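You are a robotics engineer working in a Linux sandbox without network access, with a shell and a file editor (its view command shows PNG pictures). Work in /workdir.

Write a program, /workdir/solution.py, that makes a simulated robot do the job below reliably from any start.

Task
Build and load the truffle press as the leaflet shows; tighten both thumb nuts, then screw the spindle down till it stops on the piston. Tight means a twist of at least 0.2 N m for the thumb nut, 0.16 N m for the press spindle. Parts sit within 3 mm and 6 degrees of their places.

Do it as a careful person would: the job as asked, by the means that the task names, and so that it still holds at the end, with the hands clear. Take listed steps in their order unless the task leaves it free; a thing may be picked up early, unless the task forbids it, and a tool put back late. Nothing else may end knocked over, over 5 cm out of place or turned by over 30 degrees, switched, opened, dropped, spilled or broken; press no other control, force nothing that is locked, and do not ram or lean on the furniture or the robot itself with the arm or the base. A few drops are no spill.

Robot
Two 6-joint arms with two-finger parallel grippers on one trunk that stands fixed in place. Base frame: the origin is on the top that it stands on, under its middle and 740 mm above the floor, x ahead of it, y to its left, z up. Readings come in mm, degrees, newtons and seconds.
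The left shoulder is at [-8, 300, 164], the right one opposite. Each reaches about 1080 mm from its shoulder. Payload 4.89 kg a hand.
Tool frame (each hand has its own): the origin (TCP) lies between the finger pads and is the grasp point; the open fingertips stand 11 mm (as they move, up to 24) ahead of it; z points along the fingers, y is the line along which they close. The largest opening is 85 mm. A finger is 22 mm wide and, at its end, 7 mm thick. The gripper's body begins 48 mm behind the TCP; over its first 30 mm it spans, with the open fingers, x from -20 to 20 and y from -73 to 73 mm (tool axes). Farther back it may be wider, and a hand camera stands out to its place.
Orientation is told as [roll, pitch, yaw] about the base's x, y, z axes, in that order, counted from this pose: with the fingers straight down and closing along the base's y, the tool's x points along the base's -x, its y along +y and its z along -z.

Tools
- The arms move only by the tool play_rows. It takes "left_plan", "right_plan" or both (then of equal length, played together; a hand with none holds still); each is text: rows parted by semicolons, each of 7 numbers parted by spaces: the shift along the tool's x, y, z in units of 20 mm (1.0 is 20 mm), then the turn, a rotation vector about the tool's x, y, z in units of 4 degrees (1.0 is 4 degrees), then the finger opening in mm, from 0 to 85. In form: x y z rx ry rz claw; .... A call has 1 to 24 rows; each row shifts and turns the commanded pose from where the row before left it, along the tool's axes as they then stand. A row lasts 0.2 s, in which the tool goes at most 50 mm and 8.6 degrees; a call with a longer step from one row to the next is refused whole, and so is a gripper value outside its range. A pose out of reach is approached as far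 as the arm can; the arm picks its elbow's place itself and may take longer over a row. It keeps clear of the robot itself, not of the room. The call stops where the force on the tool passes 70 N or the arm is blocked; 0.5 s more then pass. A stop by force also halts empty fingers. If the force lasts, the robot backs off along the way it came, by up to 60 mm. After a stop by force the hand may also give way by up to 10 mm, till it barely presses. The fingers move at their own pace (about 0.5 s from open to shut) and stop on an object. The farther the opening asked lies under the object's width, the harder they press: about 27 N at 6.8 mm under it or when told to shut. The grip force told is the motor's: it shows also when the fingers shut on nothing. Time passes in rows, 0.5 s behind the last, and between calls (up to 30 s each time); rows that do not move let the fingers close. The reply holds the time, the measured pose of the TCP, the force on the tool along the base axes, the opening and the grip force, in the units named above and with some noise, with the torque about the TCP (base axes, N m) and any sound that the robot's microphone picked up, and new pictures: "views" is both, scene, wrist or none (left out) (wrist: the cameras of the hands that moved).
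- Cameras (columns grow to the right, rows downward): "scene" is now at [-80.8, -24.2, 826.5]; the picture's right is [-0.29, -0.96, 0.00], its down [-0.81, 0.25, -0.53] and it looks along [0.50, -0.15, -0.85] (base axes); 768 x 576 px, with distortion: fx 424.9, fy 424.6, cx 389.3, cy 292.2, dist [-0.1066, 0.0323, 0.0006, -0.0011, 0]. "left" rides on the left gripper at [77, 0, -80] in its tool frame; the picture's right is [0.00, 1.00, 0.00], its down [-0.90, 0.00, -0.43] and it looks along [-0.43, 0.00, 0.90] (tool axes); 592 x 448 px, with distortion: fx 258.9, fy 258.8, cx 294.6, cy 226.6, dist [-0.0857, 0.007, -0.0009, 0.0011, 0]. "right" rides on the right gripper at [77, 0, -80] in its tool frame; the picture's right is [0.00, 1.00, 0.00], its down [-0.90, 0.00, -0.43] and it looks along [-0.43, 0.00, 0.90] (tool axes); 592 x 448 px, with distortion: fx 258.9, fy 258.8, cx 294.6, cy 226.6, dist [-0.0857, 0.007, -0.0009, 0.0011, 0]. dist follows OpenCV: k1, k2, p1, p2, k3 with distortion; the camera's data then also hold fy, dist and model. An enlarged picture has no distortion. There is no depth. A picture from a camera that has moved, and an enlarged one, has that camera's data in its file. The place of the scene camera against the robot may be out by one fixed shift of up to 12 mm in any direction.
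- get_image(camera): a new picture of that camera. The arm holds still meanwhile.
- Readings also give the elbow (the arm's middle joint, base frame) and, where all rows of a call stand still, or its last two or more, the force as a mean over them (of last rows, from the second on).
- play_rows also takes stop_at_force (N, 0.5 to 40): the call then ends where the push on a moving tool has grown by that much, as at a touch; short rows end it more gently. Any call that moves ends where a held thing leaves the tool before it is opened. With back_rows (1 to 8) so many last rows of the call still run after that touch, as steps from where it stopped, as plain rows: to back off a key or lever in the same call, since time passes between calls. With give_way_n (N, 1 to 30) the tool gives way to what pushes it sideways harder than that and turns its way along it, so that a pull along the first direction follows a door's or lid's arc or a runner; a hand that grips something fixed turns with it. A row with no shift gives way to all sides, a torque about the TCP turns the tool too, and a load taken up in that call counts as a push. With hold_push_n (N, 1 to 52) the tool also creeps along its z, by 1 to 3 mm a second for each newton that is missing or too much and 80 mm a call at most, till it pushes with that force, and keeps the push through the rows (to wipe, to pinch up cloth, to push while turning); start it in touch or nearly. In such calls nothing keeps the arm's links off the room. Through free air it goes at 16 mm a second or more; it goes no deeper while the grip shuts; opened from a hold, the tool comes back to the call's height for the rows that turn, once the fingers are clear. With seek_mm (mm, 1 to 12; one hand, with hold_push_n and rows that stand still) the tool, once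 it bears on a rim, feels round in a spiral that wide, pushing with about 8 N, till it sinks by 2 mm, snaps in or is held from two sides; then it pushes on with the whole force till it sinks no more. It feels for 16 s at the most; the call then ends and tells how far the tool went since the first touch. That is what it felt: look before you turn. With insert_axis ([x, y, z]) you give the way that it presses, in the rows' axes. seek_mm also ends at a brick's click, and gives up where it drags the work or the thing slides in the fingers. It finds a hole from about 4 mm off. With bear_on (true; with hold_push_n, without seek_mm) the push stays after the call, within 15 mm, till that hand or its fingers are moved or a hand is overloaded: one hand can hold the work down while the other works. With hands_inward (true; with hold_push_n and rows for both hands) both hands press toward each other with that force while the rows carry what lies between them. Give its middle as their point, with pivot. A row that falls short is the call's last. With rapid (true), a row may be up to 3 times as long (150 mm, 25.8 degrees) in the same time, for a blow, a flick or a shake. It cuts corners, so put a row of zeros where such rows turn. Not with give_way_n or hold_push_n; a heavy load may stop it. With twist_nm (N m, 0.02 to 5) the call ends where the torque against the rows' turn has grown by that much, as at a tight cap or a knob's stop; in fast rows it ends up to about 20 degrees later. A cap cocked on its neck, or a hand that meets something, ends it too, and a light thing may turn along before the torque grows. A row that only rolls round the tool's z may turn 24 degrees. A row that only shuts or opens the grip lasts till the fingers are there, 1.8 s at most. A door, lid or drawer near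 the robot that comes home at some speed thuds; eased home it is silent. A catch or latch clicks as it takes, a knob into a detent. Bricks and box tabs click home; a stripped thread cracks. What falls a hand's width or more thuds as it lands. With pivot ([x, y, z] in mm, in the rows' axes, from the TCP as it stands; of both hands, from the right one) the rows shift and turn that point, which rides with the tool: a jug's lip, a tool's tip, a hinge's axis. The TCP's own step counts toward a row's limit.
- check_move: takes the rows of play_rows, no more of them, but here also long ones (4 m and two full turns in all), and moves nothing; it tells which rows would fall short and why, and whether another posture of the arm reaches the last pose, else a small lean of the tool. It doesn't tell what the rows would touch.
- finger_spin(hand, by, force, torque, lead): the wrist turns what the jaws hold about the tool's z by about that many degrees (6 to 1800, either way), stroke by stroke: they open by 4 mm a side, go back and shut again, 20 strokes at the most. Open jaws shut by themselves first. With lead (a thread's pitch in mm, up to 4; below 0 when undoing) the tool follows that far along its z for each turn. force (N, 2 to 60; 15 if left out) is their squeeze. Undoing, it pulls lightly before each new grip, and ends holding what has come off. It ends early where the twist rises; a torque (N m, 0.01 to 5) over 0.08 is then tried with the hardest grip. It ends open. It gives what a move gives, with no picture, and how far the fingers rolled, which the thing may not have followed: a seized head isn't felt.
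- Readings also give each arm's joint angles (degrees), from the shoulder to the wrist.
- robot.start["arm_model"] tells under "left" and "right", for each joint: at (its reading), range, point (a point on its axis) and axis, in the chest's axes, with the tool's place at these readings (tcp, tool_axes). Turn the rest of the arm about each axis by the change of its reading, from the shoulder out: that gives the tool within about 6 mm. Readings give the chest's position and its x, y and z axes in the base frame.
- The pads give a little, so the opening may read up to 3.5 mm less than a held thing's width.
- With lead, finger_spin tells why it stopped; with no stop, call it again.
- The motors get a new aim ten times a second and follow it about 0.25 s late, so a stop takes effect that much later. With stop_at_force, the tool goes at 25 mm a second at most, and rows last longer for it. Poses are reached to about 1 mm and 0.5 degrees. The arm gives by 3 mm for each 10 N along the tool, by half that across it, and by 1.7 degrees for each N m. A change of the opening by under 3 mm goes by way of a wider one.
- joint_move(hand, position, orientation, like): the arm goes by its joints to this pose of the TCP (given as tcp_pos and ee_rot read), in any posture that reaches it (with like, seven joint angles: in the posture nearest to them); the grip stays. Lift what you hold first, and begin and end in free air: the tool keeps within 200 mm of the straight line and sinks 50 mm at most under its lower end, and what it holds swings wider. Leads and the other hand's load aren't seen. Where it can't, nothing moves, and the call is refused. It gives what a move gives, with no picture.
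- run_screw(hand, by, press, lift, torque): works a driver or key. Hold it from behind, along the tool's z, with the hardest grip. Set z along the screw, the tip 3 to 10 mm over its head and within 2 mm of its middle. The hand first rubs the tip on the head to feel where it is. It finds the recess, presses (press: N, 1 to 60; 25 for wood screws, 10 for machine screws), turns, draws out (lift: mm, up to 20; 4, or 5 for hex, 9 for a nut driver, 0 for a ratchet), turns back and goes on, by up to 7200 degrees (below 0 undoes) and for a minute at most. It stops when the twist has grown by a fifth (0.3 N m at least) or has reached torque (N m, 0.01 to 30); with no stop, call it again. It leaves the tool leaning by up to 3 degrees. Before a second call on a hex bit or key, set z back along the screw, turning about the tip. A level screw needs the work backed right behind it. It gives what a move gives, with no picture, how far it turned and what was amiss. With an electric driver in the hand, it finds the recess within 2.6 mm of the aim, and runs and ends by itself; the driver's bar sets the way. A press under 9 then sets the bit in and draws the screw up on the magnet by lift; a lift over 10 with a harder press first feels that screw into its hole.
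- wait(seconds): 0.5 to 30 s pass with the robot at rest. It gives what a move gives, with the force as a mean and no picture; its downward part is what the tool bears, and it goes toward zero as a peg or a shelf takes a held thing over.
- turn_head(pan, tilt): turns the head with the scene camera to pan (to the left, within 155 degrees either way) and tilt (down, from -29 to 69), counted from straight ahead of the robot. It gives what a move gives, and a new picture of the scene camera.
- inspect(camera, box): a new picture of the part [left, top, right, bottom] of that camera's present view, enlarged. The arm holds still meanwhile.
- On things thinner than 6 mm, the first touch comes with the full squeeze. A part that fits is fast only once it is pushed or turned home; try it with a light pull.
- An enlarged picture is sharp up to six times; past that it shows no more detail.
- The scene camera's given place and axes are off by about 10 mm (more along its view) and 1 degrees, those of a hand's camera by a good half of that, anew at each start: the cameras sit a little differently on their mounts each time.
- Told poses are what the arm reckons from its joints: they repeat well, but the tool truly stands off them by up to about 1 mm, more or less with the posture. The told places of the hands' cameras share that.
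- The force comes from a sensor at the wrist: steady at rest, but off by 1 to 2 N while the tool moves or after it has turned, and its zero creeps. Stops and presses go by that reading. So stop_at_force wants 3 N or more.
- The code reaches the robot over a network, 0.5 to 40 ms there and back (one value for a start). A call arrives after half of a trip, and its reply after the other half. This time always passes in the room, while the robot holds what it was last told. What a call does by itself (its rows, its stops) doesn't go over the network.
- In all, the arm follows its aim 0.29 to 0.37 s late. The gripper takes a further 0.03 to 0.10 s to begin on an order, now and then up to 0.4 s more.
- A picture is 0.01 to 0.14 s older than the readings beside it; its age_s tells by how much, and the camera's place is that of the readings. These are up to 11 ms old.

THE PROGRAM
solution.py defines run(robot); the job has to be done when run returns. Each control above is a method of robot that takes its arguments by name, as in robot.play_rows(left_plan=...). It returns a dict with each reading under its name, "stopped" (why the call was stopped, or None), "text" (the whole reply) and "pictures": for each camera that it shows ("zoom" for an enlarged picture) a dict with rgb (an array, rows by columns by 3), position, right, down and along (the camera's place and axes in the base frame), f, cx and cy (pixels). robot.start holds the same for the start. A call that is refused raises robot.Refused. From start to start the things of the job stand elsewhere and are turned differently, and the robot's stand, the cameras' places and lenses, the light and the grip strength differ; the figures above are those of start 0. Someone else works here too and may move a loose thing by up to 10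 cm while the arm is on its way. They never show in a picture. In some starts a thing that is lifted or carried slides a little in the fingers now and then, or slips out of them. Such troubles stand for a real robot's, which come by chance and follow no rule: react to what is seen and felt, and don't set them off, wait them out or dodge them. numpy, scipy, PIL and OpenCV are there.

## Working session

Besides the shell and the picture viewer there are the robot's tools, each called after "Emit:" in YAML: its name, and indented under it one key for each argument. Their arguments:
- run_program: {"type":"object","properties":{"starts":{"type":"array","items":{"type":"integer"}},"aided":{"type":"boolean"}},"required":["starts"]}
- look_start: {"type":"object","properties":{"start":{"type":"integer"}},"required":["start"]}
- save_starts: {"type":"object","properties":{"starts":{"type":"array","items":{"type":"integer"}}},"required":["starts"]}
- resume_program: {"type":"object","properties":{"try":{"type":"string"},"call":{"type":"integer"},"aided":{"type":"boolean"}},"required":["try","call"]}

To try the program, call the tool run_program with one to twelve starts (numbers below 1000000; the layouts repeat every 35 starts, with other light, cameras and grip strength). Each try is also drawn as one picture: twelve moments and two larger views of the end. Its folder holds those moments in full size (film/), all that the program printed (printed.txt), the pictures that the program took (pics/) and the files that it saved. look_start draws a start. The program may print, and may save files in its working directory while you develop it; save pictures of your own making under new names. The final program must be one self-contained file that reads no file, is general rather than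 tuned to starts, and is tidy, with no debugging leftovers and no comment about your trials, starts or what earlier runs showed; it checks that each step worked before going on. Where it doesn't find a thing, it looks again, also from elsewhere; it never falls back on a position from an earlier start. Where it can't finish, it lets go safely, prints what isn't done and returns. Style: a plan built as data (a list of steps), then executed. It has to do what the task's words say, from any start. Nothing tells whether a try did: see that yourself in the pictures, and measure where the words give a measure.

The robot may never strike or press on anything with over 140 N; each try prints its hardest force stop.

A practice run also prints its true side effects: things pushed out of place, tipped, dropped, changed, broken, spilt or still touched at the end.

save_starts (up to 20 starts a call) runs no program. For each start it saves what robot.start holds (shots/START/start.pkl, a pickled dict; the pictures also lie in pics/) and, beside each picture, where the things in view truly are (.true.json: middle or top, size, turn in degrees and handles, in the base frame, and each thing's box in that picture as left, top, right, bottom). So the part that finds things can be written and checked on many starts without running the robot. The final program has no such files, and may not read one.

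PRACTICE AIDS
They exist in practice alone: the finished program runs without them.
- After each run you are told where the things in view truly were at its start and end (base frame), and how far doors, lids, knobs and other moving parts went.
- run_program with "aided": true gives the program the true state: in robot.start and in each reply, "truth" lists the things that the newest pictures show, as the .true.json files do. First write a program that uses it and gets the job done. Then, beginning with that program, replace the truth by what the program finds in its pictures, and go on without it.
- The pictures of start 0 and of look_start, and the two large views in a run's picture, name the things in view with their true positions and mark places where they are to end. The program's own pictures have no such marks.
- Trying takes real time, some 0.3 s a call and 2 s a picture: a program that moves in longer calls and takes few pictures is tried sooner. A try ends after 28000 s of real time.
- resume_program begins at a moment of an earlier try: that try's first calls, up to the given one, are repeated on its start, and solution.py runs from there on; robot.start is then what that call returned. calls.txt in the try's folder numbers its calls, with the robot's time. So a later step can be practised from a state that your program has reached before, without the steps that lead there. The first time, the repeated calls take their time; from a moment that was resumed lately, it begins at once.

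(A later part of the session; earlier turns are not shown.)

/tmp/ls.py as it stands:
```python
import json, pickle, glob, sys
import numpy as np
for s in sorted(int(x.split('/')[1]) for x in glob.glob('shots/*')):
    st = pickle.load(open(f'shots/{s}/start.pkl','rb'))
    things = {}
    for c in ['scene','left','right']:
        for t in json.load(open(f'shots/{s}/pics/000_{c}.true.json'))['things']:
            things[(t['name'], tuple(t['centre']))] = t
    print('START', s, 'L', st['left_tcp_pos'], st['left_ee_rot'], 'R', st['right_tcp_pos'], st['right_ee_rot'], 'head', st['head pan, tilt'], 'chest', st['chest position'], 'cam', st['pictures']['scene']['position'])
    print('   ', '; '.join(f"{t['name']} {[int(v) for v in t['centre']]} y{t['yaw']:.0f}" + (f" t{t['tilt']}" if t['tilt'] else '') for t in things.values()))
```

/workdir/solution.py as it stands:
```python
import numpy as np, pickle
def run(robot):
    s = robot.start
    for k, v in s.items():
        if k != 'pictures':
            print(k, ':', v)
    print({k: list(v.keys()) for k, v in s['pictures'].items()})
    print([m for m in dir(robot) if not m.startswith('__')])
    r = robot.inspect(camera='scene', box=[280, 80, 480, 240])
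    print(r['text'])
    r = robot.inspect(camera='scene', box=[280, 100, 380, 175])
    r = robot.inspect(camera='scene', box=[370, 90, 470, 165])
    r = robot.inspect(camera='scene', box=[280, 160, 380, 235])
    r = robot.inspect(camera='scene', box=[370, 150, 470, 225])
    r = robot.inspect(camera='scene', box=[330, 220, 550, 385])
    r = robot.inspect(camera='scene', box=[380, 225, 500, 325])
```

```bash
mkdir -p /workdir/dev && cd /workdir
cat > dev/xlib.py <<'EOF'
import numpy as np, pickle, time
from scipy.spatial.transform import Rotation as Rot
np.set_printoptions(precision=2, suppress=True, linewidth=160)
R0 = np.diag([-1.0, 1.0, -1.0])
def rpy(r, p, y):
    return Rot.from_euler('xyz', [r, p, y], degrees=True).as_matrix() @ R0
def down(yaw, tilt=0.0):
    return rpy(0, tilt, yaw)
class X:
    def __init__(s, robot):
        s.r = robot; s.last = robot.start; s.log = []
        s.claw = {h: 85.0 if s.last[h + '_grip_force'] < 2 else 0.0 for h in ('left', 'right')}
    def call(s, name, **kw):
        t0 = time.time()
        r = getattr(s.r, name)(**kw)
        if 'left_tcp_pos' in r or 'right_tcp_pos' in r:
            s.last = {**s.last, **r}
        s.log.append((name, kw, r))
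        return r
    def pose(s, h):
        return np.array(s.last[h + '_tcp_pos'], float), rpy(*s.last[h + '_ee_rot'])
    def rows(s, h, pts, claw=None, step=45.0, ang=8.0):
        if claw is not None: s.claw[h] = claw
        p, R = s.pose(h); out = []
        for q, Q in pts:
            q = np.array(q, float)
            w = Rot.from_matrix(R.T @ Q).as_rotvec()
            n = max(1, int(np.ceil(max(np.linalg.norm(q - p) / step, np.degrees(np.linalg.norm(w)) / ang))))
            d = (q - p) / n
            for i in range(n):
                out.append(list(R.T @ d / 20) + list(np.degrees(w) / n / 4) + [s.claw[h]])
                R = R @ Rot.from_rotvec(w / n).as_matrix()
            p = q
        return out
    def text(s, rows):
        return '; '.join(' '.join(f'{v:.5f}' for v in r) for r in rows)
    def play(s, h, rows, **kw):
        for i in range(0, len(rows), 24):
            r = s.call('play_rows', **{h + '_plan': s.text(rows[i:i + 24])}, **kw)
            if r['stopped']:
                print('STOPPED', r['stopped']); break
        return r
    def go(s, h, p, R=None, claw=None, step=45.0, ang=8.0, **kw):
        if R is None: R = s.pose(h)[1]
        r = s.play(h, s.rows(h, [(p, R)], claw, step, ang), **kw)
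        s.show(h, 'go', np.array(p, float))
        return r
    def grip(s, h, w, n=1):
        s.claw[h] = w
        r = s.play(h, [[0] * 6 + [w]] * n); s.show(h, 'grip', w)
        return r
    def show(s, h, *a):
        l = s.last
        print(f"[{len(s.log)}] t={l['time']}", *a, h, l[h + '_tcp_pos'], l[h + '_ee_rot'], 'F', l[h + '_contact_force'], 'M', l[h + '_moment'], 'open', l[h + '_opening'], l[h + '_grip_force'], 'q', l[h + '_joint angles'])
    def pic(s, cam):
        return s.call('get_image', camera=cam)['pictures'][cam]
    def zoom(s, cam, box):
        return s.call('inspect', camera=cam, box=[int(v) for v in box])['pictures']['zoom']
    def zoom_at(s, h, P, half):
        p, R = s.pose(h)
        c = p + R @ [77, 0, -80]
        ax = R @ np.array([[0, 1, 0], [-0.9024, 0, -0.431], [-0.431, 0, 0.9024]]).T
        v = ax.T @ (np.array(P, float) - c)
        x, y = v[0] / v[2], v[1] / v[2]; k = 1 - 0.0857 * (x * x + y * y)
        u, w = 294.6 + 258.9 * x * k, 226.6 + 258.9 * y * k
        hh = max(37.5, 258.9 * half / v[2]); hw = hh * 592 / 448
        u = np.clip(u, hw, 592 - hw); w = np.clip(w, hh, 448 - hh)
        return s.zoom(h, [u - hw, w - hh, u + hw, w + hh])
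    def save(s):
        pickle.dump(s.log, open('log.pkl', 'wb'))
def truth(r, name):
    return [t for t in r['truth'] if t['name'] == name]
EOF
cat > dev/e1.py <<'EOF'
def run(robot):
    x = X(robot)
    try:
        r = x.go('left', [400, 250, 330], down(0))
        print(r['text']); print(list(r.keys()))
        x.go('right', [400, -600, 330], down(0))
        x.go('right', [390, -330, 330], down(0), views='both')
        print(x.last['text'])
        r = x.call('get_image', camera='right'); print(r['text'], list(r.keys()))
        for box in ([0, 0, 296, 224], [296, 0, 592, 224], [148, 60, 444, 284]):
            x.zoom('right', box)
        for yaw in (60, 120, -60, -120):
            if yaw == -60: x.go('right', [390, -330, 330], down(0))
            x.go('right', [390, -330, 330], down(yaw), views='wrist')
        x.go('right', [390, -330, 330], down(-90))
        # side views of the right gripper from the left hand's camera
        x.go('left', [390, -20, 330], rpy(0, 0, 90) @ Rot.from_euler('y', -0, degrees=True).as_matrix())
        x.go('left', [390, 0, 340], rpy(0, 60, 90), views='both')
        for yaw in (-90, 0, 90):
            x.go('right', [390, -330, 300], down(yaw))
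            for w in (85, 40, 0) if yaw != 0 else (85,):
                x.grip('right', w)
                x.zoom_at('left', [390, -330, 400], 140)
    finally:
        x.save()
EOF
cat dev/xlib.py dev/e1.py > solution.py
```

```text
(no output)
```

Emit:
run_program:
  starts: [0]
  aided: true

```text
start 0: the program ran to its end; ended at 41 s after 32 calls; force stops 0; side effects: none; picture: runs/003_start0/film.png
truly, at the start (base frame, mm): press frame middle [390.0, -255.0, 95.0], turned -90.0 degrees; catch cup middle [151.0, -152.0, 13.0], turned 70.0 degrees; die holder middle [375.0, -77.0, 9.0], turned -14.0 degrees; brass die middle [179.0, -250.0, 8.0], turned -42.0 degrees; press barrel middle [522.0, -171.0, 40.0], turned 106.0 degrees; chilled paste roll middle [482.0, -272.0, 29.0], turned -120.0 degrees; press piston middle [285.0, -214.0, 12.0], turned -15.0 degrees; press crossbar middle [222.0, -376.0, 7.0], turned 51.0 degrees; thumb nut middle [494.0, -511.0, 8.0], turned 49.0 degrees; thumb nut middle [335.0, -498.0, 8.0], turned 156.0 degrees; press spindle middle [362.0, -401.0, 16.0], turned -33.0 degrees; fountain auger middle [450.0, 35.0, 88.0], turned -90.0 degrees; auger holder middle [450.0, 35.0, 30.0], turned -90.0 degrees; small white board middle [523.0, -70.0, 2.0], turned -90.0 degrees; leaflet middle [698.0, -223.0, 133.0], turned -90.0 degrees; fountain tower middle [428.0, 135.0, 70.0], turned -90.0 degrees
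truly, at the end (base frame, mm): press frame middle [390.0, -255.0, 95.0], turned -90.0 degrees; catch cup middle [151.0, -152.0, 13.0], turned 70.0 degrees; die holder middle [375.0, -77.0, 9.0], turned -14.0 degrees; brass die middle [179.0, -250.0, 8.0], turned -42.0 degrees; press barrel middle [522.0, -171.0, 40.0], turned 106.0 degrees; chilled paste roll middle [482.0, -272.0, 29.0], turned -120.0 degrees; press piston middle [285.0, -214.0, 12.0], turned -15.0 degrees; press crossbar middle [222.0, -376.0, 7.0], turned 51.0 degrees; thumb nut middle [494.0, -511.0, 8.0], turned 49.0 degrees; thumb nut middle [335.0, -498.0, 8.0], turned 156.0 degrees; press spindle middle [362.0, -401.0, 16.0], turned -33.0 degrees; fountain auger middle [450.0, 35.0, 88.0], turned -90.0 degrees; spindle holder middle [460.0, -425.0, 20.0], turned -90.0 degrees; fountain tower middle [428.0, 135.0, 70.0], turned -90.0 degrees; auger holder middle [450.0, 35.0, 30.0], turned -90.0 degrees; medium fountain tier middle [325.0, 45.0, 15.0], turned -90.0 degrees
 0.2 q [-7.7, -24.4, 0.0, 111.3, 86.7, 90.1, 52.3]
[12] t=19.4 go [ 390. -330.  330.] right [390.3, -330.1, 330.2] [0.1, 0.0, -120.0] F [1.6, 1.9, -1.6] M [-0.38, 0.18, 0.2] open 85.0 0.1 q [-7.7, -24.5, 0.0, 111.4, 86.9, 90.1, 112.2]
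[13] t=20.9 go [ 390. -330.  330.] right [390.1, -329.0, 330.1] [0.1, -0.1, -90.2] F [1.9, 1.6, -0.9] M [-0.32, 0.23, 0.16] open 85.0 0.1 q [-7.6, -24.6, 0.0, 111.4, 87.0, 90.0, 82.6]
[14] t=24.0 go [390. -20. 330.] left [390.1, -20.0, 330.2] [0.0, -0.1, 90.2] F [0.9, 2.2, 2.6] M [-0.31, 0.1, 0.03] open 85.0 0.0 q [39.1, 5.7, 0.0, 86.5, 92.1, 90.1, 129.3]
[15] t=26.3 go [390.   0. 340.] left [390.7, 0.2, 340.5] [-0.4, 60.0, 89.4] F [1.7, -1.7, 2.7] M [0.45, 0.05, -0.28] open 85.0 0.0 q [12.4, -11.7, 0.0, 124.7, 133.1, 32.1, 113.2]
[16] t=27.2 go [ 390. -330.  300.] right [390.1, -330.2, 299.4] [0.2, 0.4, -89.8] F [1.7, 2.4, -1.1] M [-0.43, 0.19, 0.16] open 85.0 0.0 q [-8.2, -24.8, 0.0, 116.1, 91.3, 89.6, 81.6]
[17] t=28.1 grip 85 right [390.1, -330.1, 299.3] [0.2, 0.4, -89.8] F [2.1, 2.1, -1.1] M [-0.38, 0.24, 0.16] open 85.0 0.1 q [-8.2, -24.9, 0.0, 116.1, 91.4, 89.6, 81.6]
[19] t=29.4 grip 40 right [390.1, -330.1, 299.3] [0.2, 0.4, -89.8] F [1.8, 2.3, -1.0] M [-0.42, 0.21, 0.15] open 40.6 0.0 q [-8.2, -24.9, 0.0, 116.1, 91.4, 89.6, 81.6]
[21] t=30.4 grip 0 right [390.1, -330.1, 299.3] [0.2, 0.4, -89.8] F [1.8, 2.5, -0.9] M [-0.45, 0.21, 0.16] open 0.0 20.6 q [-8.2, -24.9, 0.0, 116.1, 91.4, 89.6, 81.6]
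[23] t=33.5 go [ 390. -330.  300.] right [390.2, -330.1, 300.8] [-0.3, 0.2, 0.0] F [0.1, 0.5, 0.3] M [-0.06, 0.01, 0.0] open 0.0 20.0 q [-7.6, -24.5, 0.0, 115.6, 91.0, 90.3, -7.6]
[24] t=35.0 grip 85 right [390.2, -330.1, 300.7] [-0.3, 0.2, 0.0] F [-0.3, 0.0, 0.5] M [0.0, -0.05, 0.0] open 85.0 0.1 q [-7.6, -24.4, 0.0, 115.6, 91.0, 90.3, -7.6]
[26] t=38.1 go [ 390. -330.  300.] right [390.1, -329.7, 299.7] [0.0, -0.1, 90.3] F [-2.0, -2.3, 1.9] M [0.44, -0.26, -0.16] open 85.0 0.1 q [-7.8, -24.6, 0.0, 115.8, 91.2, 89.9, -98.1]
[27] t=39.0 grip 85 right [390.1, -329.7, 299.8] [0.0, -0.1, 90.2] F [-1.8, -2.3, 1.7] M [0.43, -0.22, -0.15] open 85.0 0.2 q [-7.8, -24.6, 0.0, 115.8, 91.2, 89.9, -98.0]
[29] t=40.0 grip 40 right [390.1, -329.7, 299.8] [0.0, -0.1, 90.2] F [-1.6, -2.3, 1.9] M [0.43, -0.2, -0.16] open 40.2 0.1 q [-7.8, -24.6, 0.0, 115.8, 91.2, 89.9, -98.0]
[31] t=41.1 grip 0 right [390.1, -329.7, 299.7] [0.0, -0.1, 90.2] F [-1.7, -2.1, 1.8] M [0.39, -0.21, -0.17] open 0.0 21.2 q [-7.8, -24.6, 0.0, 115.8, 91.2, 89.9, -98.0]
```

```bash
cd /workdir; d=$(ls -d runs/* | tail -1); cat $d/printed.txt | cut -c1-260; ls $d $d/pics | grep -v json | tr '\n' ' '
```

```text
[1] t=2.1 go [400. 250. 330.] left [399.0, 249.9, 330.0] [-0.2, -0.1, 0.0] F [-0.2, -0.1, -0.1] M [0.0, -0.02, 0.01] open 85.0 0.1 q [5.8, -18.9, 0.0, 108.1, 89.3, 89.8, 5.8]
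time: 2.1
left_tcp_pos: [399.0, 249.9, 330.0]
left_ee_rot: [-0.2, -0.1, 0.0]
left_contact_force: [-0.2, -0.1, -0.1]
left_moment: [0.0, -0.02, 0.01]
left_opening: 85.0
left_grip_force: 0.1
left_joint angles: [5.8, -18.9, 0.0, 108.1, 89.3, 89.8, 5.8]
left_elbow: [-78.0, 426.9, 565.9]
right_tcp_pos: [169.0, -808.7, 268.2]
right_ee_rot: [0.0, 0.0, 0.0]
right_contact_force: [-0.7, 0.0, 0.2]
right_moment: [0.0, -0.1, 0.01]
right_opening: 85.0
right_grip_force: 0.1
right_joint angles: [-93.8, -14.4, 0.0, 114.0, 99.6, 90.0, -93.8]
right_elbow: [73.9, -314.8, 576.2]
left joints allow a turn about the tool's z of: [180.0, -170.0]
chest position: [-0.1, -0.0, 163.9]
chest axes: [[1.0, 0.0001, 0.0], [-0.0001, 1.0, 0.0], [0.0, 0.0, 1.0]]
head pan, tilt: [-17.0, 58.3]
['stopped', 'text', 'time', 'left_tcp_pos', 'left_ee_rot', 'left_contact_force', 'left_moment', 'left_opening', 'left_grip_force', 'left_joint angles', 'left_elbow', 'right_tcp_pos', 'right_ee_rot', 'right_contact_force', 'right_moment', 'right_opening', 'righ
[2] t=4.4 go [ 400. -600.  330.] right [400.2, -599.6, 329.5] [-0.2, 0.1, 0.0] F [-0.2, -0.1, 0.1] M [0.01, -0.04, 0.0] open 85.0 0.1 q [-48.1, -18.0, 0.0, 107.5, 89.5, 90.2, -48.1]
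[3] t=6.3 go [ 390. -330.  330.] right [389.2, -330.4, 330.6] [-0.3, 0.0, 0.0] F [-0.1, -0.6, -0.1] M [0.08, -0.02, 0.0] open 85.0 0.2 q [-7.7, -24.7, 0.0, 111.4, 86.8, 90.3, -7.7]
time: 6.3
left_tcp_pos: [399.3, 249.8, 330.2]
left_ee_rot: [0.0, 0.0, 0.0]
left_contact_force: [-0.1, 0.1, 0.2]
left_moment: [-0.01, -0.01, 0.01]
left_opening: 85.0
left_grip_force: 0.1
left_joint angles: [6.0, -18.7, 0.0, 107.9, 89.1, 90.0, 6.0]
left_elbow: [-76.2, 427.0, 566.9]
right_tcp_pos: [389.2, -330.4, 330.6]
right_ee_rot: [-0.3, 0.0, 0.0]
right_contact_force: [-0.1, -0.6, -0.1]
right_moment: [0.08, -0.02, 0.0]
right_opening: 85.0
right_grip_force: 0.2
right_joint angles: [-7.7, -24.7, 0.0, 111.4, 86.8, 90.3, -7.7]
right_elbow: [-115.0, -389.2, 550.0]
right joints allow a turn about the tool's z of: [180.0, -160.0]
chest position: [-0.1, -0.0, 163.9]
chest axes: [[1.0, 0.0, 0.0], [0.0, 1.0, 0.0], [0.0, 0.0, 1.0]]
head pan, tilt: [-17.0, 58.3]
taken ['stopped', 'text', 'taken', 'truth', 'pictures']
[8] t=8.7 go [ 390. -330.  330.] right [390.2, -330.2, 330.0] [0.0, -0.4, 60.0] F [-1.8, -1.7, 0.7] M [0.32, -0.23, -0.12] open 85.0 0.0 q [-8.1, -24.7, 0.0, 111.5, 87.0, 89.7, -68.1]
[9] t=10.9 go [ 390. -330.  330.] right [390.2, -330.4, 329.6] [0.1, -0.3, 120.0] F [-2.5, -2.4, 1.8] M [0.47, -0.3, -0.2] open 85.0 0.0 q [-8.0, -24.4, 0.0, 111.3, 86.6, 89.8, -127.9]
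[10] t=14.8 go [ 390. -330.  330.] right [390.2, -330.6, 329.5] [-0.1, 0.0, 0.0] F [-0.2, -0.5, 0.3] M [0.07, -0.03, 0.0] open 85.0 0.1 q [-7.8, -24.6, 0.0, 111.5, 87.0, 90.1, -7.8]
[11] t=17.1 go [ 390. -330.  330.] right [390.3, -330.0, 330.4] [-0.1, 0.0, -60.0] F [1.1, 1.1, -1.4] M [-0.24, 0.12, 0.11] open 85.0 0.2 q [-7.7, -24.4, 0.0, 111.3, 86.7, 90.1, 52.3]
[12] t=19.4 go [ 390. -330.  330.] right [390.3, -330.1, 330.2] [0.1, 0.0, -120.0] F [1.6, 1.9, -1.6] M [-0.38, 0.18, 0.2] open 85.0 0.1 q [-7.7, -24.5, 0.0, 111.4, 86.9, 90.1, 112.2]
[13] t=20.9 go [ 390. -330.  330.] right [390.1, -329.0, 330.1] [0.1, -0.1, -90.2] F [1.9, 1.6, -0.9] M [-0.32, 0.23, 0.16] open 85.0 0.1 q [-7.6, -24.6, 0.0, 111.4, 87.0, 90.0, 82.6]
[14] t=24.0 go [390. -20. 330.] left [390.1, -20.0, 330.2] [0.0, -0.1, 90.2] F [0.9, 2.2, 2.6] M [-0.31, 0.1, 0.03] open 85.0 0.0 q [39.1, 5.7, 0.0, 86.5, 92.1, 90.1, 129.3]
[15] t=26.3 go [390.   0. 340.] left [390.7, 0.2, 340.5] [-0.4, 60.0, 89.4] F [1.7, -1.7, 2.7] M [0.45, 0.05, -0.28] open 85.0 0.0 q [12.4, -11.7, 0.0, 124.7, 133.1, 32.1, 113.2]
[16] t=27.2 go [ 390. -330.  300.] right [390.1, -330.2, 299.4] [0.2, 0.4, -89.8] F [1.7, 2.4, -1.1] M [-0.43, 0.19, 0.16] open 85.0 0.0 q [-8.2, -24.8, 0.0, 116.1, 91.3, 89.6, 81.6]
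[17] t=28.1 grip 85 right [390.1, -330.1, 299.3] [0.2, 0.4, -89.8] F [2.1, 2.1, -1.1] M [-0.38, 0.24, 0.16] open 85.0 0.1 q [-8.2, -24.9, 0.0, 116.1, 91.4, 89.6, 81.6]
[19] t=29.4 grip 40 right [390.1, -330.1, 299.3] [0.2, 0.4, -89.8] F [1.8, 2.3, -1.0] M [-0.42, 0.21, 0.15] open 40.6 0.0 q [-8.2, -24.9, 0.0, 116.1, 91.4, 89.6, 81.6]
[21] t=30.4 grip 0 right [390.1, -330.1, 299.3] [0.2, 0.4, -89.8] F [1.8, 2.5, -0.9] M [-0.45, 0.21, 0.16] open 0.0 20.6 q [-8.2, -24.9, 0.0, 116.1, 91.4, 89.6, 81.6]
[23] t=33.5 go [ 390. -330.  300.] right [390.2, -330.1, 300.8] [-0.3, 0.2, 0.0] F [0.1, 0.5, 0.3] M [-0.06, 0.01, 0.0] open 0.0 20.0 q [-7.6, -24.5, 0.0, 115.6, 91.0, 90.3, -7.6]
[24] t=35.0 grip 85 right [390.2, -330.1, 300.7] [-0.3, 0.2, 0.0] F [-0.3, 0.0, 0.5] M [0.0, -0.05, 0.0] open 85.0 0.1 q [-7.6, -24.4, 0.0, 115.6, 91.0, 90.3, -7.6]
[26] t=38.1 go [ 390. -330.  300.] right [390.1, -329.7, 299.7] [0.0, -0.1, 90.3] F [-2.0, -2.3, 1.9] M [0.44, -0.26, -0.16] open 85.0 0.1 q [-7.8, -24.6, 0.0, 115.8, 91.2, 89.9, -98.1]
[27] t=39.0 grip 85 right [390.1, -329.7, 299.8] [0.0, -0.1, 90.2] F [-1.8, -2.3, 1.7] M [0.43, -0.22, -0.15] open 85.0 0.2 q [-7.8, -24.6, 0.0, 115.8, 91.2, 89.9, -98.0]
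[29] t=40.0 grip 40 right [390.1, -329.7, 299.8] [0.0, -0.1, 90.2] F [-1.6, -2.3, 1.9] M [0.43, -0.2, -0.16] open 40.2 0.1 q [-7.8, -24.6, 0.0, 115.8, 91.2, 89.9, -98.0]
[31] t=41.1 grip 0 right [390.1, -329.7, 299.7] [0.0, -0.1, 90.2] F [-1.7, -2.1, 1.8] M [0.39, -0.21, -0.17] open 0.0 21.2 q [-7.8, -24.6, 0.0, 115.8, 91.2, 89.9, -98.0]
runs/003_start0: calls.txt film film.png log.pkl pics printed.txt solution.py  runs/003_start0/pics: 000_left.png 000_right.png 000_scene.png 003_right.png 003_scene.png 004_right.png 005_zoom.png 006_zoom.png 007_zoom.png 008_right.png 009_right.png 012_right.png 013_right.png 017_left.png 017_scene.png 020_zoom.png 022_zoom.png 024_zoom.png 028_zoom.png 032_zoom.png 034_zoom.png 036_zoom.png 
```

```bash
cd /workdir; cat > dev/mont.py <<'EOF'
import sys, os
from PIL import Image, ImageDraw
def mont(paths, out, cols=3, scale=1.0):
    ims=[Image.open(p).convert('RGB') for p in paths]
    w=int(max(i.width for i in ims)*scale); h=int(max(i.height for i in ims)*scale)
    rows=(len(ims)+cols-1)//cols
    W=Image.new('RGB',(w*cols,h*rows))
    for k,(i,p) in enumerate(zip(ims,paths)):
        i=i.resize((int(i.width*scale),int(i.height*scale)),Image.LANCZOS)
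        ImageDraw.Draw(i).text((3,3),os.path.basename(p),fill=(255,255,0))
        W.paste(i,((k%cols)*w,(k//cols)*h))
    W.save(out)
if __name__=='__main__':
    mont(sys.argv[4:], sys.argv[1], int(sys.argv[2]), float(sys.argv[3]))
EOF
cd runs/003_start0/pics; python3 ../../../dev/mont.py /tmp/a.png 2 1 003_right.png 007_zoom.png 008_right.png 012_right.png;  python3 ../../../dev/mont.py /tmp/b.png 3 0.8 020_zoom.png 024_zoom.png 028_zoom.png 032_zoom.png 034_zoom.png 036_zoom.png; cat 020_zoom.json
```

```text
{"position": [391.4, 30.7, 447.0], "right": [-1.0, 0.0059, -0.0031], "down": [0.0066, 0.823, -0.5678], "along": [-0.0007, -0.5678, -0.8232], "f": 339.3, "cx": 300.3, "cy": 345.8, "age_s": 0.031}
```

View /tmp/a.png

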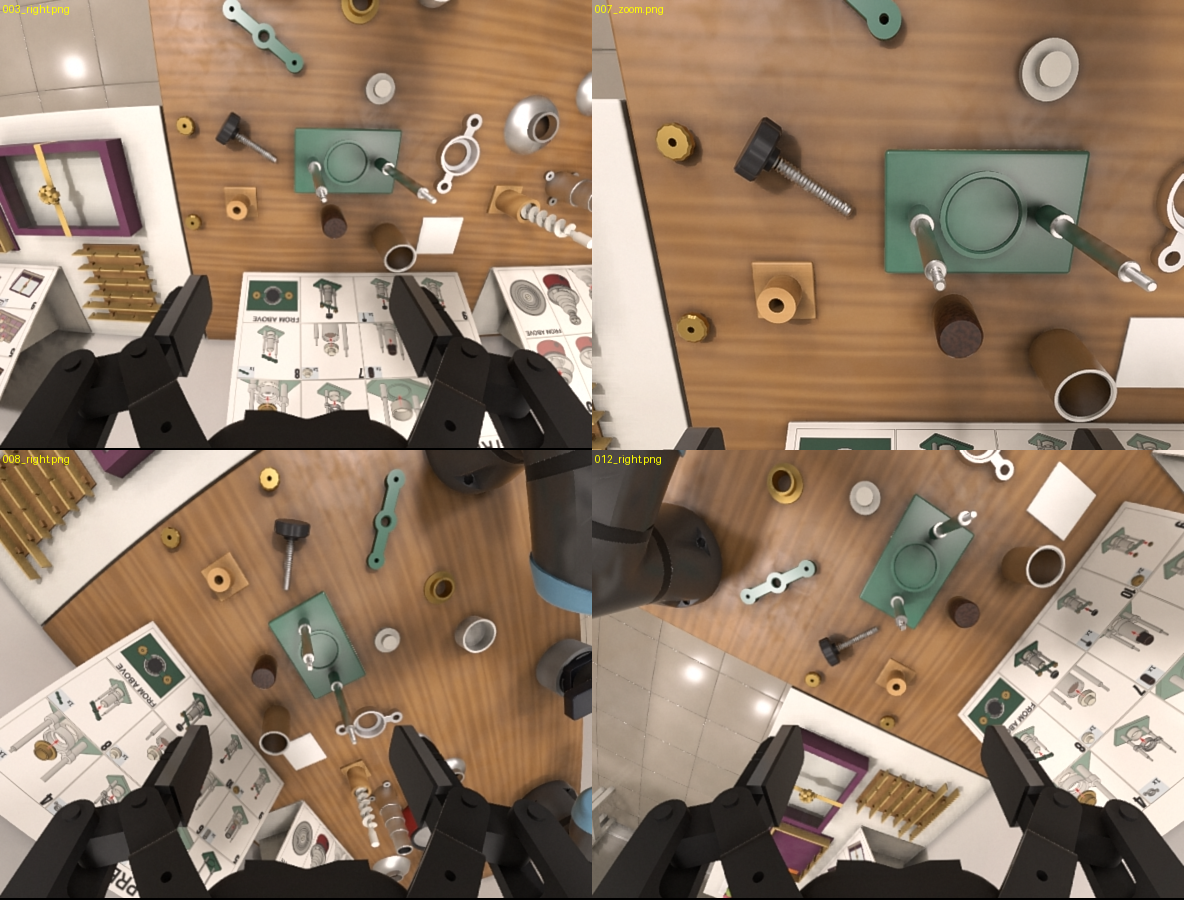

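View /tmp/b.png

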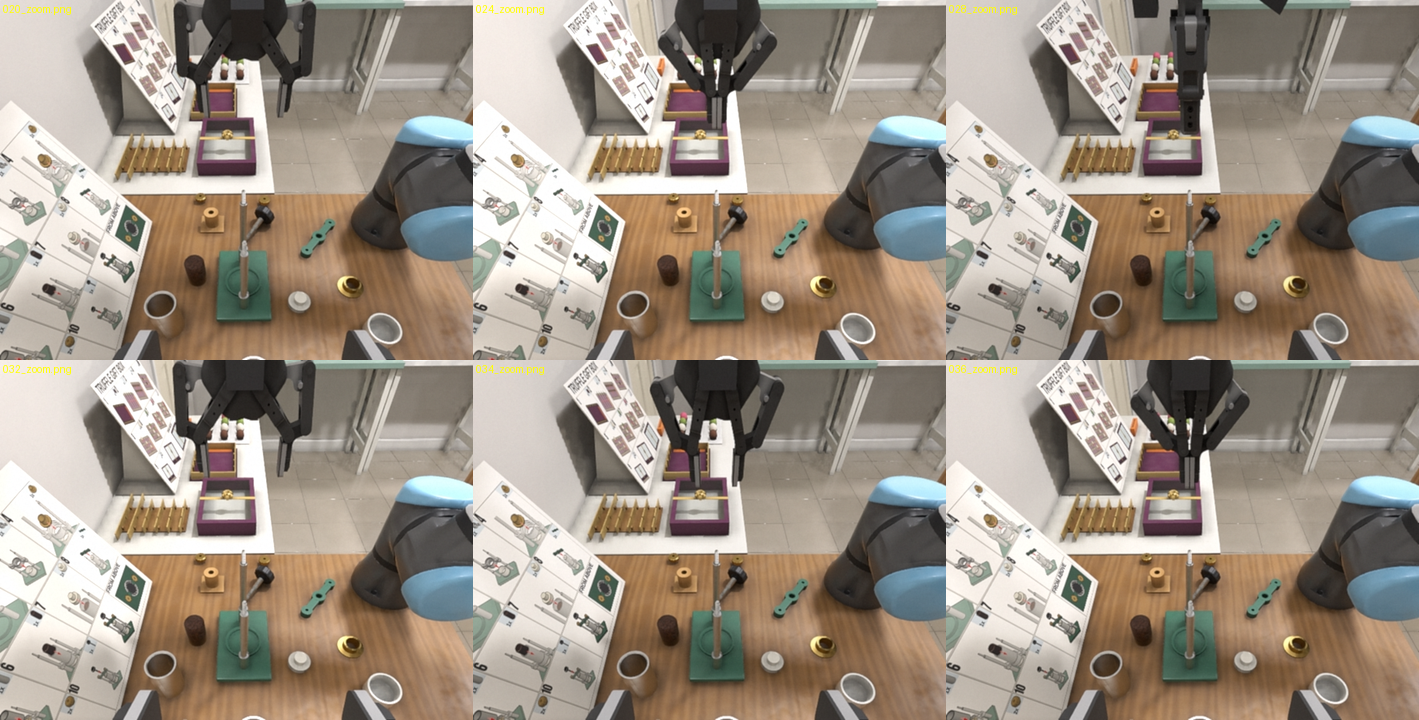

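```bash
cd /workdir; python3 - <<'EOF'
s=open('dev/xlib.py').read()
s=s.replace("""        s.claw = {""","""        s.aim = {h: s.pose(h) for h in ('left', 'right')}
        s.claw = {""")
s=s.replace("p, R = s.pose(h); out = []","p, R = s.aim[h]; out = []")
s=s.replace("""            p = q
        return out""","""            p = q
        s.aim[h] = (p, R)
        return out
    def sync(s, h):
        s.aim[h] = s.pose(h)
    def wait(s, h, t=0.5):
        r = s.call('wait', seconds=t); s.show(h, 'wait'); return r""")
s=s.replace("print('STOPPED', r['stopped']); break","print('STOPPED', r['stopped']); s.sync(h); break")
s=s.replace("if R is None: R = s.pose(h)[1]","if R is None: R = s.aim[h][1]")
s=s.replace("""        r = s.play(h, s.rows(h, [(p, R)], claw, step, ang), **kw)
""","""        r = s.play(h, s.rows(h, [(p, R)], claw, step, ang) + [[0] * 6 + [s.claw[h]]] * still, **kw)
""").replace("step=45.0, ang=8.0, **kw):","step=45.0, ang=8.0, still=0, **kw):")
s=s.replace("""l[h + '_grip_force'], 'q', l[h + '_joint angles'])""","""l[h + '_grip_force'])""")
open('dev/xlib.py','w').write(s)
EOF
cat > dev/e2.py <<'EOF'
def run(robot):
    x = X(robot)
    try:
        h = 'right'
        x.go('left', [400, 250, 330], down(0)); x.wait('left')
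        x.go(h, [400, -600, 330], down(0)); x.wait(h); x.wait(h)
        x.go(h, [390, -330, 330], down(0)); x.wait(h); x.wait(h)
        for d in ([0.3, 0, 0], [0.6, 0, 0], [0.6, 0.3, 0], [0.6, 0.6, 0.3], [0, 0, 0]):
            x.go(h, np.array([390, -330, 330]) + d, down(0))
        x.go(h, [390, -330, 330], down(90), still=2); x.wait(h)
        x.go(h, [390, -330, 330], down(0), still=3); x.wait(h)
        x.go('left', [390, 50, 400], rpy(0, 0, -90))
        x.go('left', [390, 70, 400], rpy(0, -64.5, -90), still=3, views='both')
        for yaw, ws in ((0, (85,)), (-90, (85, 60, 40, 20, 0))):
            x.go('right', [390, -330, 400], down(yaw), still=3)
            for w in ws:
                x.grip('right', w, 2)
                x.zoom_at('left', [390, -330, 500], 150)
        x.grip('right', 85)
        x.go('left', [400, 250, 330], down(-90))
        # close views of every part
        T = {t['name'] + str(i): t for i, t in enumerate(robot.start['truth'][:11])}
        T['spindle holder'] = dict(centre=[460, -425, 20], size=[52, 52, 40])
        for yaw in (0, 90, -90):
            for P, names in (([330, -250, 230], ('cup', 'die3', 'piston', 'crossbar')), ([460, -400, 230], ('nut', 'spindle')), ([450, -150, 240], ('die holder', 'barrel', 'roll', 'frame'))):
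                P = np.array(P, float)
                if 'cup' in names: P = np.array([270, -230, 230.])
                x.go(h, P, down(yaw), still=3, views='wrist')
                for n, t in T.items():
                    if any(k in n for k in names):
                        if 'frame' in n:
                            x.zoom_at(h, [390, -255, 30], 70)
                            for yy in (-307, -203): x.zoom_at(h, [390, yy, 175], 25)
                        else:
                            x.zoom_at(h, t['centre'], max(t['size']) * 0.62)
                        print('zoom', len(x.log), n)
    finally:
        x.save()
EOF
cat dev/xlib.py dev/e2.py > solution.py
```

```text
(no output)
```

Emit:
run_program:
  starts: [0]
  aided: true

```text
start 0: the program ran to its end; ended at 78 s after 87 calls; force stops 0; side effects: none; picture: runs/004_start0/film.png
truly, at the start (base frame, mm): press frame middle [390.0, -255.0, 95.0], turned -90.0 degrees; catch cup middle [151.0, -152.0, 13.0], turned 70.0 degrees; die holder middle [375.0, -77.0, 9.0], turned -14.0 degrees; brass die middle [179.0, -250.0, 8.0], turned -42.0 degrees; press barrel middle [522.0, -171.0, 40.0], turned 106.0 degrees; chilled paste roll middle [482.0, -272.0, 29.0], turned -120.0 degrees; press piston middle [285.0, -214.0, 12.0], turned -15.0 degrees; press crossbar middle [222.0, -376.0, 7.0], turned 51.0 degrees; thumb nut middle [494.0, -511.0, 8.0], turned 49.0 degrees; thumb nut middle [335.0, -498.0, 8.0], turned 156.0 degrees; press spindle middle [362.0, -401.0, 16.0], turned -33.0 degrees; fountain auger middle [450.0, 35.0, 88.0], turned -90.0 degrees; auger holder middle [450.0, 35.0, 30.0], turned -90.0 degrees; small white board middle [523.0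, -70.0, 2.0], turned -90.0 degrees; leaflet middle [698.0, -223.0, 133.0], turned -90.0 degrees; fountain tower middle [428.0, 135.0, 70.0], turned -90.0 degrees
truly, at the end (base frame, mm): press frame middle [390.0, -255.0, 95.0], turned -90.0 degrees; catch cup middle [151.0, -152.0, 13.0], turned 70.0 degrees; die holder middle [375.0, -77.0, 9.0], turned -14.0 degrees; brass die middle [179.0, -250.0, 8.0], turned -42.0 degrees; press barrel middle [522.0, -171.0, 40.0], turned 106.0 degrees; chilled paste roll middle [482.0, -272.0, 29.0], turned -120.0 degrees; press piston middle [285.0, -214.0, 12.0], turned -15.0 degrees; press crossbar middle [222.0, -376.0, 7.0], turned 51.0 degrees; thumb nut middle [494.0, -511.0, 8.0], turned 49.0 degrees; thumb nut middle [335.0, -498.0, 8.0], turned 156.0 degrees; press spindle middle [362.0, -401.0, 16.0], turned -33.0 degrees; fountain auger middle [450.0, 35.0, 88.0], turned -90.0 degrees; small white board middle [523.0, -70.0, 2.0], turned -90.0 degrees; auger holder middle [450.0, 35.0, 30.0], turned -90.0 degrees; leaflet middle [698.0, -223.0, 133.0], turned -90.0 degrees; fountain tower middle [428.0, 135.0, 70.0], turned -90.0 degrees
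 20 right [389.6, -330.0, 399.1] [-0.1, -0.1, -90.1] F [1.9, 2.3, -1.3] M [-0.42, 0.22, 0.15] open 19.9 0.1
[32] t=43.8 grip 0 right [389.6, -330.1, 399.0] [-0.1, -0.1, -90.1] F [1.9, 2.3, -1.4] M [-0.43, 0.21, 0.16] open 0.0 20.6
[34] t=45.3 grip 85 right [389.6, -330.1, 398.9] [-0.1, -0.1, -90.1] F [1.8, 2.0, -1.3] M [-0.39, 0.2, 0.16] open 84.6 0.1
[35] t=47.8 go [400. 250. 330.] left [399.5, 250.2, 330.3] [0.0, 0.0, -89.9] F [-1.4, -1.2, -1.5] M [0.15, -0.21, -0.02] open 85.0 0.1
[36] t=51.4 go [ 270. -230.  230.] right [270.1, -229.4, 229.1] [0.0, 0.2, 0.0] F [0.2, -0.4, -0.1] M [0.07, 0.04, 0.01] open 84.6 0.0
zoom 37 catch cup1
zoom 38 brass die3
zoom 39 press piston6
zoom 40 press crossbar7
[41] t=54.0 go [ 460. -400.  230.] right [460.6, -399.8, 229.1] [0.0, 0.2, 0.0] F [0.0, -0.1, 0.4] M [0.01, 0.01, 0.01] open 84.6 0.0
zoom 42 thumb nut8
zoom 43 thumb nut9
zoom 44 press spindle10
zoom 45 spindle holder
[46] t=56.6 go [ 450. -150.  240.] right [449.8, -149.5, 239.1] [0.0, 0.2, 0.0] F [-0.3, -0.5, -0.1] M [0.07, -0.06, 0.0] open 84.6 0.0
zoom 49 press frame0
zoom 50 die holder2
zoom 51 press barrel4
zoom 52 chilled paste roll5
[53] t=60.5 go [ 270. -230.  230.] right [270.3, -229.7, 229.2] [-0.1, 0.3, 89.8] F [-2.1, -2.4, 1.7] M [0.44, -0.25, -0.16] open 84.6 0.2
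zoom 54 catch cup1
zoom 55 brass die3
zoom 56 press piston6
zoom 57 press crossbar7
[58] t=63.0 go [ 460. -400.  230.] right [460.8, -399.4, 229.7] [0.0, 0.2, 89.8] F [-2.0, -2.1, 2.1] M [0.41, -0.23, -0.16] open 84.6 0.0
zoom 59 thumb nut8
zoom 60 thumb nut9
zoom 61 press spindle10
zoom 62 spindle holder
[63] t=65.6 go [ 450. -150.  240.] right [449.9, -148.9, 239.9] [0.0, 0.1, 89.8] F [-1.7, -2.8, 1.6] M [0.5, -0.2, -0.17] open 84.6 0.0
zoom 66 press frame0
zoom 67 die holder2
zoom 68 press barrel4
zoom 69 chilled paste roll5
[71] t=72.3 go [ 270. -230.  230.] right [270.3, -229.3, 230.6] [0.0, -0.2, -90.0] F [1.7, 2.0, -1.1] M [-0.37, 0.19, 0.16] open 84.6 0.0
zoom 72 catch cup1
zoom 73 brass die3
zoom 74 press piston6
zoom 75 press crossbar7
[76] t=74.9 go [ 460. -400.  230.] right [460.0, -399.3, 230.9] [0.0, -0.2, -90.0] F [1.4, 2.2, -1.3] M [-0.41, 0.16, 0.16] open 84.6 0.0
zoom 77 thumb nut8
zoom 78 thumb nut9
zoom 79 press spindle10
zoom 80 spindle holder
[81] t=77.5 go [ 450. -150.  240.] right [450.2, -149.2, 240.5] [0.0, 0.0, -90.0] F [1.6, 1.6, -1.5] M [-0.31, 0.17, 0.15] open 84.6 0.1
zoom 84 press frame0
zoom 85 die holder2
zoom 86 press barrel4
zoom 87 chilled paste roll5
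```

```bash
cd /workdir; d=$(ls -d runs/* | tail -1); head -24 $d/printed.txt | cut -c1-130; ls $d $d/pics | grep -v json | tr '\n' ' '
```

```text
[1] t=2.1 go [400. 250. 330.] left [398.8, 249.7, 330.0] [-0.2, -0.1, 0.0] F [0.2, -0.1, 0.5] M [0.01, 0.02, 0.02] open 85.0 0.1
[2] t=3.1 wait left [399.1, 249.6, 330.1] [0.0, 0.0, 0.0] F [0.2, 0.0, 0.4] M [0.0, 0.03, 0.02] open 85.0 0.1
[3] t=5.4 go [ 400. -600.  330.] right [399.9, -599.7, 329.4] [-0.2, 0.2, 0.0] F [-0.5, -0.5, -0.1] M [0.08, -0.07, 0.01] open 85.
[4] t=6.4 wait right [399.9, -599.8, 329.4] [0.0, 0.0, 0.0] F [-0.4, -0.5, -0.1] M [0.06, -0.07, 0.0] open 85.0 0.0
[5] t=7.4 wait right [399.9, -599.9, 329.4] [0.0, 0.0, 0.0] F [-0.3, -0.4, -0.5] M [0.05, -0.06, 0.0] open 85.0 0.1
[6] t=9.5 go [ 390. -330.  330.] right [389.8, -329.7, 329.7] [-0.2, 0.0, 0.0] F [0.2, -0.1, 0.2] M [0.03, 0.01, 0.0] open 85.0 0.
[7] t=10.5 wait right [389.9, -329.8, 329.7] [0.0, 0.0, 0.0] F [0.3, -0.2, 0.1] M [0.03, 0.05, 0.0] open 85.0 0.1
[8] t=11.5 wait right [390.0, -329.8, 329.6] [0.0, 0.0, 0.0] F [0.2, 0.0, 0.1] M [0.0, 0.02, 0.0] open 85.0 0.0
[9] t=12.4 go [ 390.3 -330.   330. ] right [390.0, -329.8, 329.6] [0.0, 0.0, 0.0] F [0.1, 0.0, 0.3] M [0.0, 0.0, -0.01] open 85.0 
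[10] t=13.2 go [ 390.6 -330.   330. ] right [391.1, -330.3, 329.6] [0.0, 0.0, 0.0] F [0.0, 0.4, 0.2] M [-0.06, -0.01, 0.01] open 8
[11] t=14.1 go [ 390.6 -329.7  330. ] right [391.0, -330.3, 329.6] [0.0, 0.0, 0.0] F [0.2, 0.0, 0.2] M [0.0, 0.04, 0.0] open 85.0 
[12] t=15.0 go [ 390.6 -329.4  330.3] right [391.2, -329.1, 329.6] [0.0, 0.0, 0.0] F [0.2, -0.2, 0.2] M [0.02, 0.02, 0.0] open 85.
[13] t=15.8 go [ 390. -330.  330.] right [390.1, -329.8, 329.4] [0.0, 0.0, 0.0] F [-0.4, 0.0, 0.3] M [0.01, -0.06, 0.0] open 85.0 
[14] t=19.3 go [ 390. -330.  330.] right [390.1, -329.7, 329.2] [0.1, 0.0, 90.0] F [-2.2, -2.3, 1.7] M [0.44, -0.25, -0.16] open 8
[15] t=20.3 wait right [390.1, -329.7, 329.2] [0.1, 0.0, 90.0] F [-2.1, -2.4, 1.6] M [0.45, -0.24, -0.17] open 85.0 0.0
[16] t=24.0 go [ 390. -330.  330.] right [390.2, -329.9, 329.1] [0.0, -0.1, 0.1] F [0.4, -0.6, -0.2] M [0.09, 0.06, -0.02] open 85
[17] t=25.0 wait right [390.2, -329.9, 329.1] [0.0, -0.1, 0.1] F [0.4, -0.4, 0.0] M [0.06, 0.05, -0.01] open 85.0 0.1
[18] t=28.1 go [390.  50. 400.] left [389.5, 49.9, 399.2] [0.1, 0.1, -90.0] F [-1.5, -1.3, -1.9] M [0.17, -0.18, -0.03] open 85.0 
[19] t=31.1 go [390.  70. 400.] left [390.0, 69.8, 400.4] [0.3, -64.4, -90.3] F [-1.1, 0.2, -4.5] M [-0.63, -0.05, 0.13] open 85.0
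[20] t=32.8 go [ 390. -330.  400.] right [389.7, -329.9, 399.0] [0.0, -0.1, 0.1] F [-0.3, -0.5, -0.4] M [0.08, -0.04, -0.01] open 
[21] t=33.9 grip 85 right [389.7, -329.9, 399.0] [0.0, -0.1, 0.1] F [-0.1, -0.3, -0.3] M [0.05, -0.03, -0.02] open 85.0 0.0
[23] t=37.6 go [ 390. -330.  400.] right [389.6, -330.0, 399.1] [-0.1, -0.1, -90.1] F [1.8, 2.1, -1.5] M [-0.4, 0.21, 0.16] open 8
[24] t=38.6 grip 85 right [389.6, -330.0, 399.2] [-0.1, -0.1, -90.1] F [1.9, 1.8, -1.4] M [-0.34, 0.21, 0.15] open 85.0 0.1
[26] t=39.9 grip 60 right [389.6, -330.0, 399.1] [-0.1, -0.1, -90.1] F [1.9, 2.1, -1.5] M [-0.4, 0.22, 0.17] open 60.1 0.0
runs/004_start0: calls.txt film film.png log.pkl pics printed.txt solution.py  runs/004_start0/pics: 000_left.png 000_right.png 000_scene.png 023_left.png 023_scene.png 026_zoom.png 030_zoom.png 032_zoom.png 034_zoom.png 036_zoom.png 039_zoom.png 042_right.png 044_zoom.png 045_zoom.png 046_zoom.png 047_zoom.png 048_right.png 049_zoom.png 050_zoom.png 051_zoom.png 052_zoom.png 053_right.png 055_zoom.png 056_zoom.png 057_zoom.png 058_zoom.png 059_zoom.png 060_zoom.png 061_right.png 062_zoom.png 063_zoom.png 064_zoom.png 065_zoom.png 066_right.png 068_zoom.png 069_zoom.png 070_zoom.png 071_zoom.png 072_right.png 073_zoom.png 074_zoom.png 075_zoom.png 076_zoom.png 077_zoom.png 078_zoom.png 079_right.png 081_right.png 082_zoom.png 083_zoom.png 084_zoom.png 085_zoom.png 086_right.png 087_zoom.png 088_zoom.png 089_zoom.png 090_zoom.png 091_right.png 093_zoom.png 094_zoom.png 095_zoom.png 096_zoom.png 097_zoom.png 098_zoom.png 
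```

```bash
cd /workdir/runs/004_start0/pics; python3 ../../../dev/mont.py /tmp/b.png 3 1 026_zoom.png 030_zoom.png 032_zoom.png 034_zoom.png 036_zoom.png 039_zoom.png; cat 026_zoom.json; python3 ../../../dev/mont.py /tmp/a.png 3 1 044_zoom.png 045_zoom.png 046_zoom.png 047_zoom.png 049_zoom.png 050_zoom.png 051_zoom.png 052_zoom.png 055_zoom.png;  python3 ../../../dev/mont.py /tmp/c.png 3 1 056_zoom.png 057_zoom.png 058_zoom.png 059_zoom.png 060_zoom.png 074_zoom.png 076_zoom.png 069_zoom.png 089_zoom.png
```

```text
{"position": [390.8, 174.8, 365.6], "right": [1.0, 0.0005, 0.0032], "down": [-0.0032, -0.0011, 1.0], "along": [0.0005, -1.0, -0.0011], "f": 722.5, "cx": 297.0, "cy": 24.8, "age_s": 0.023}
```

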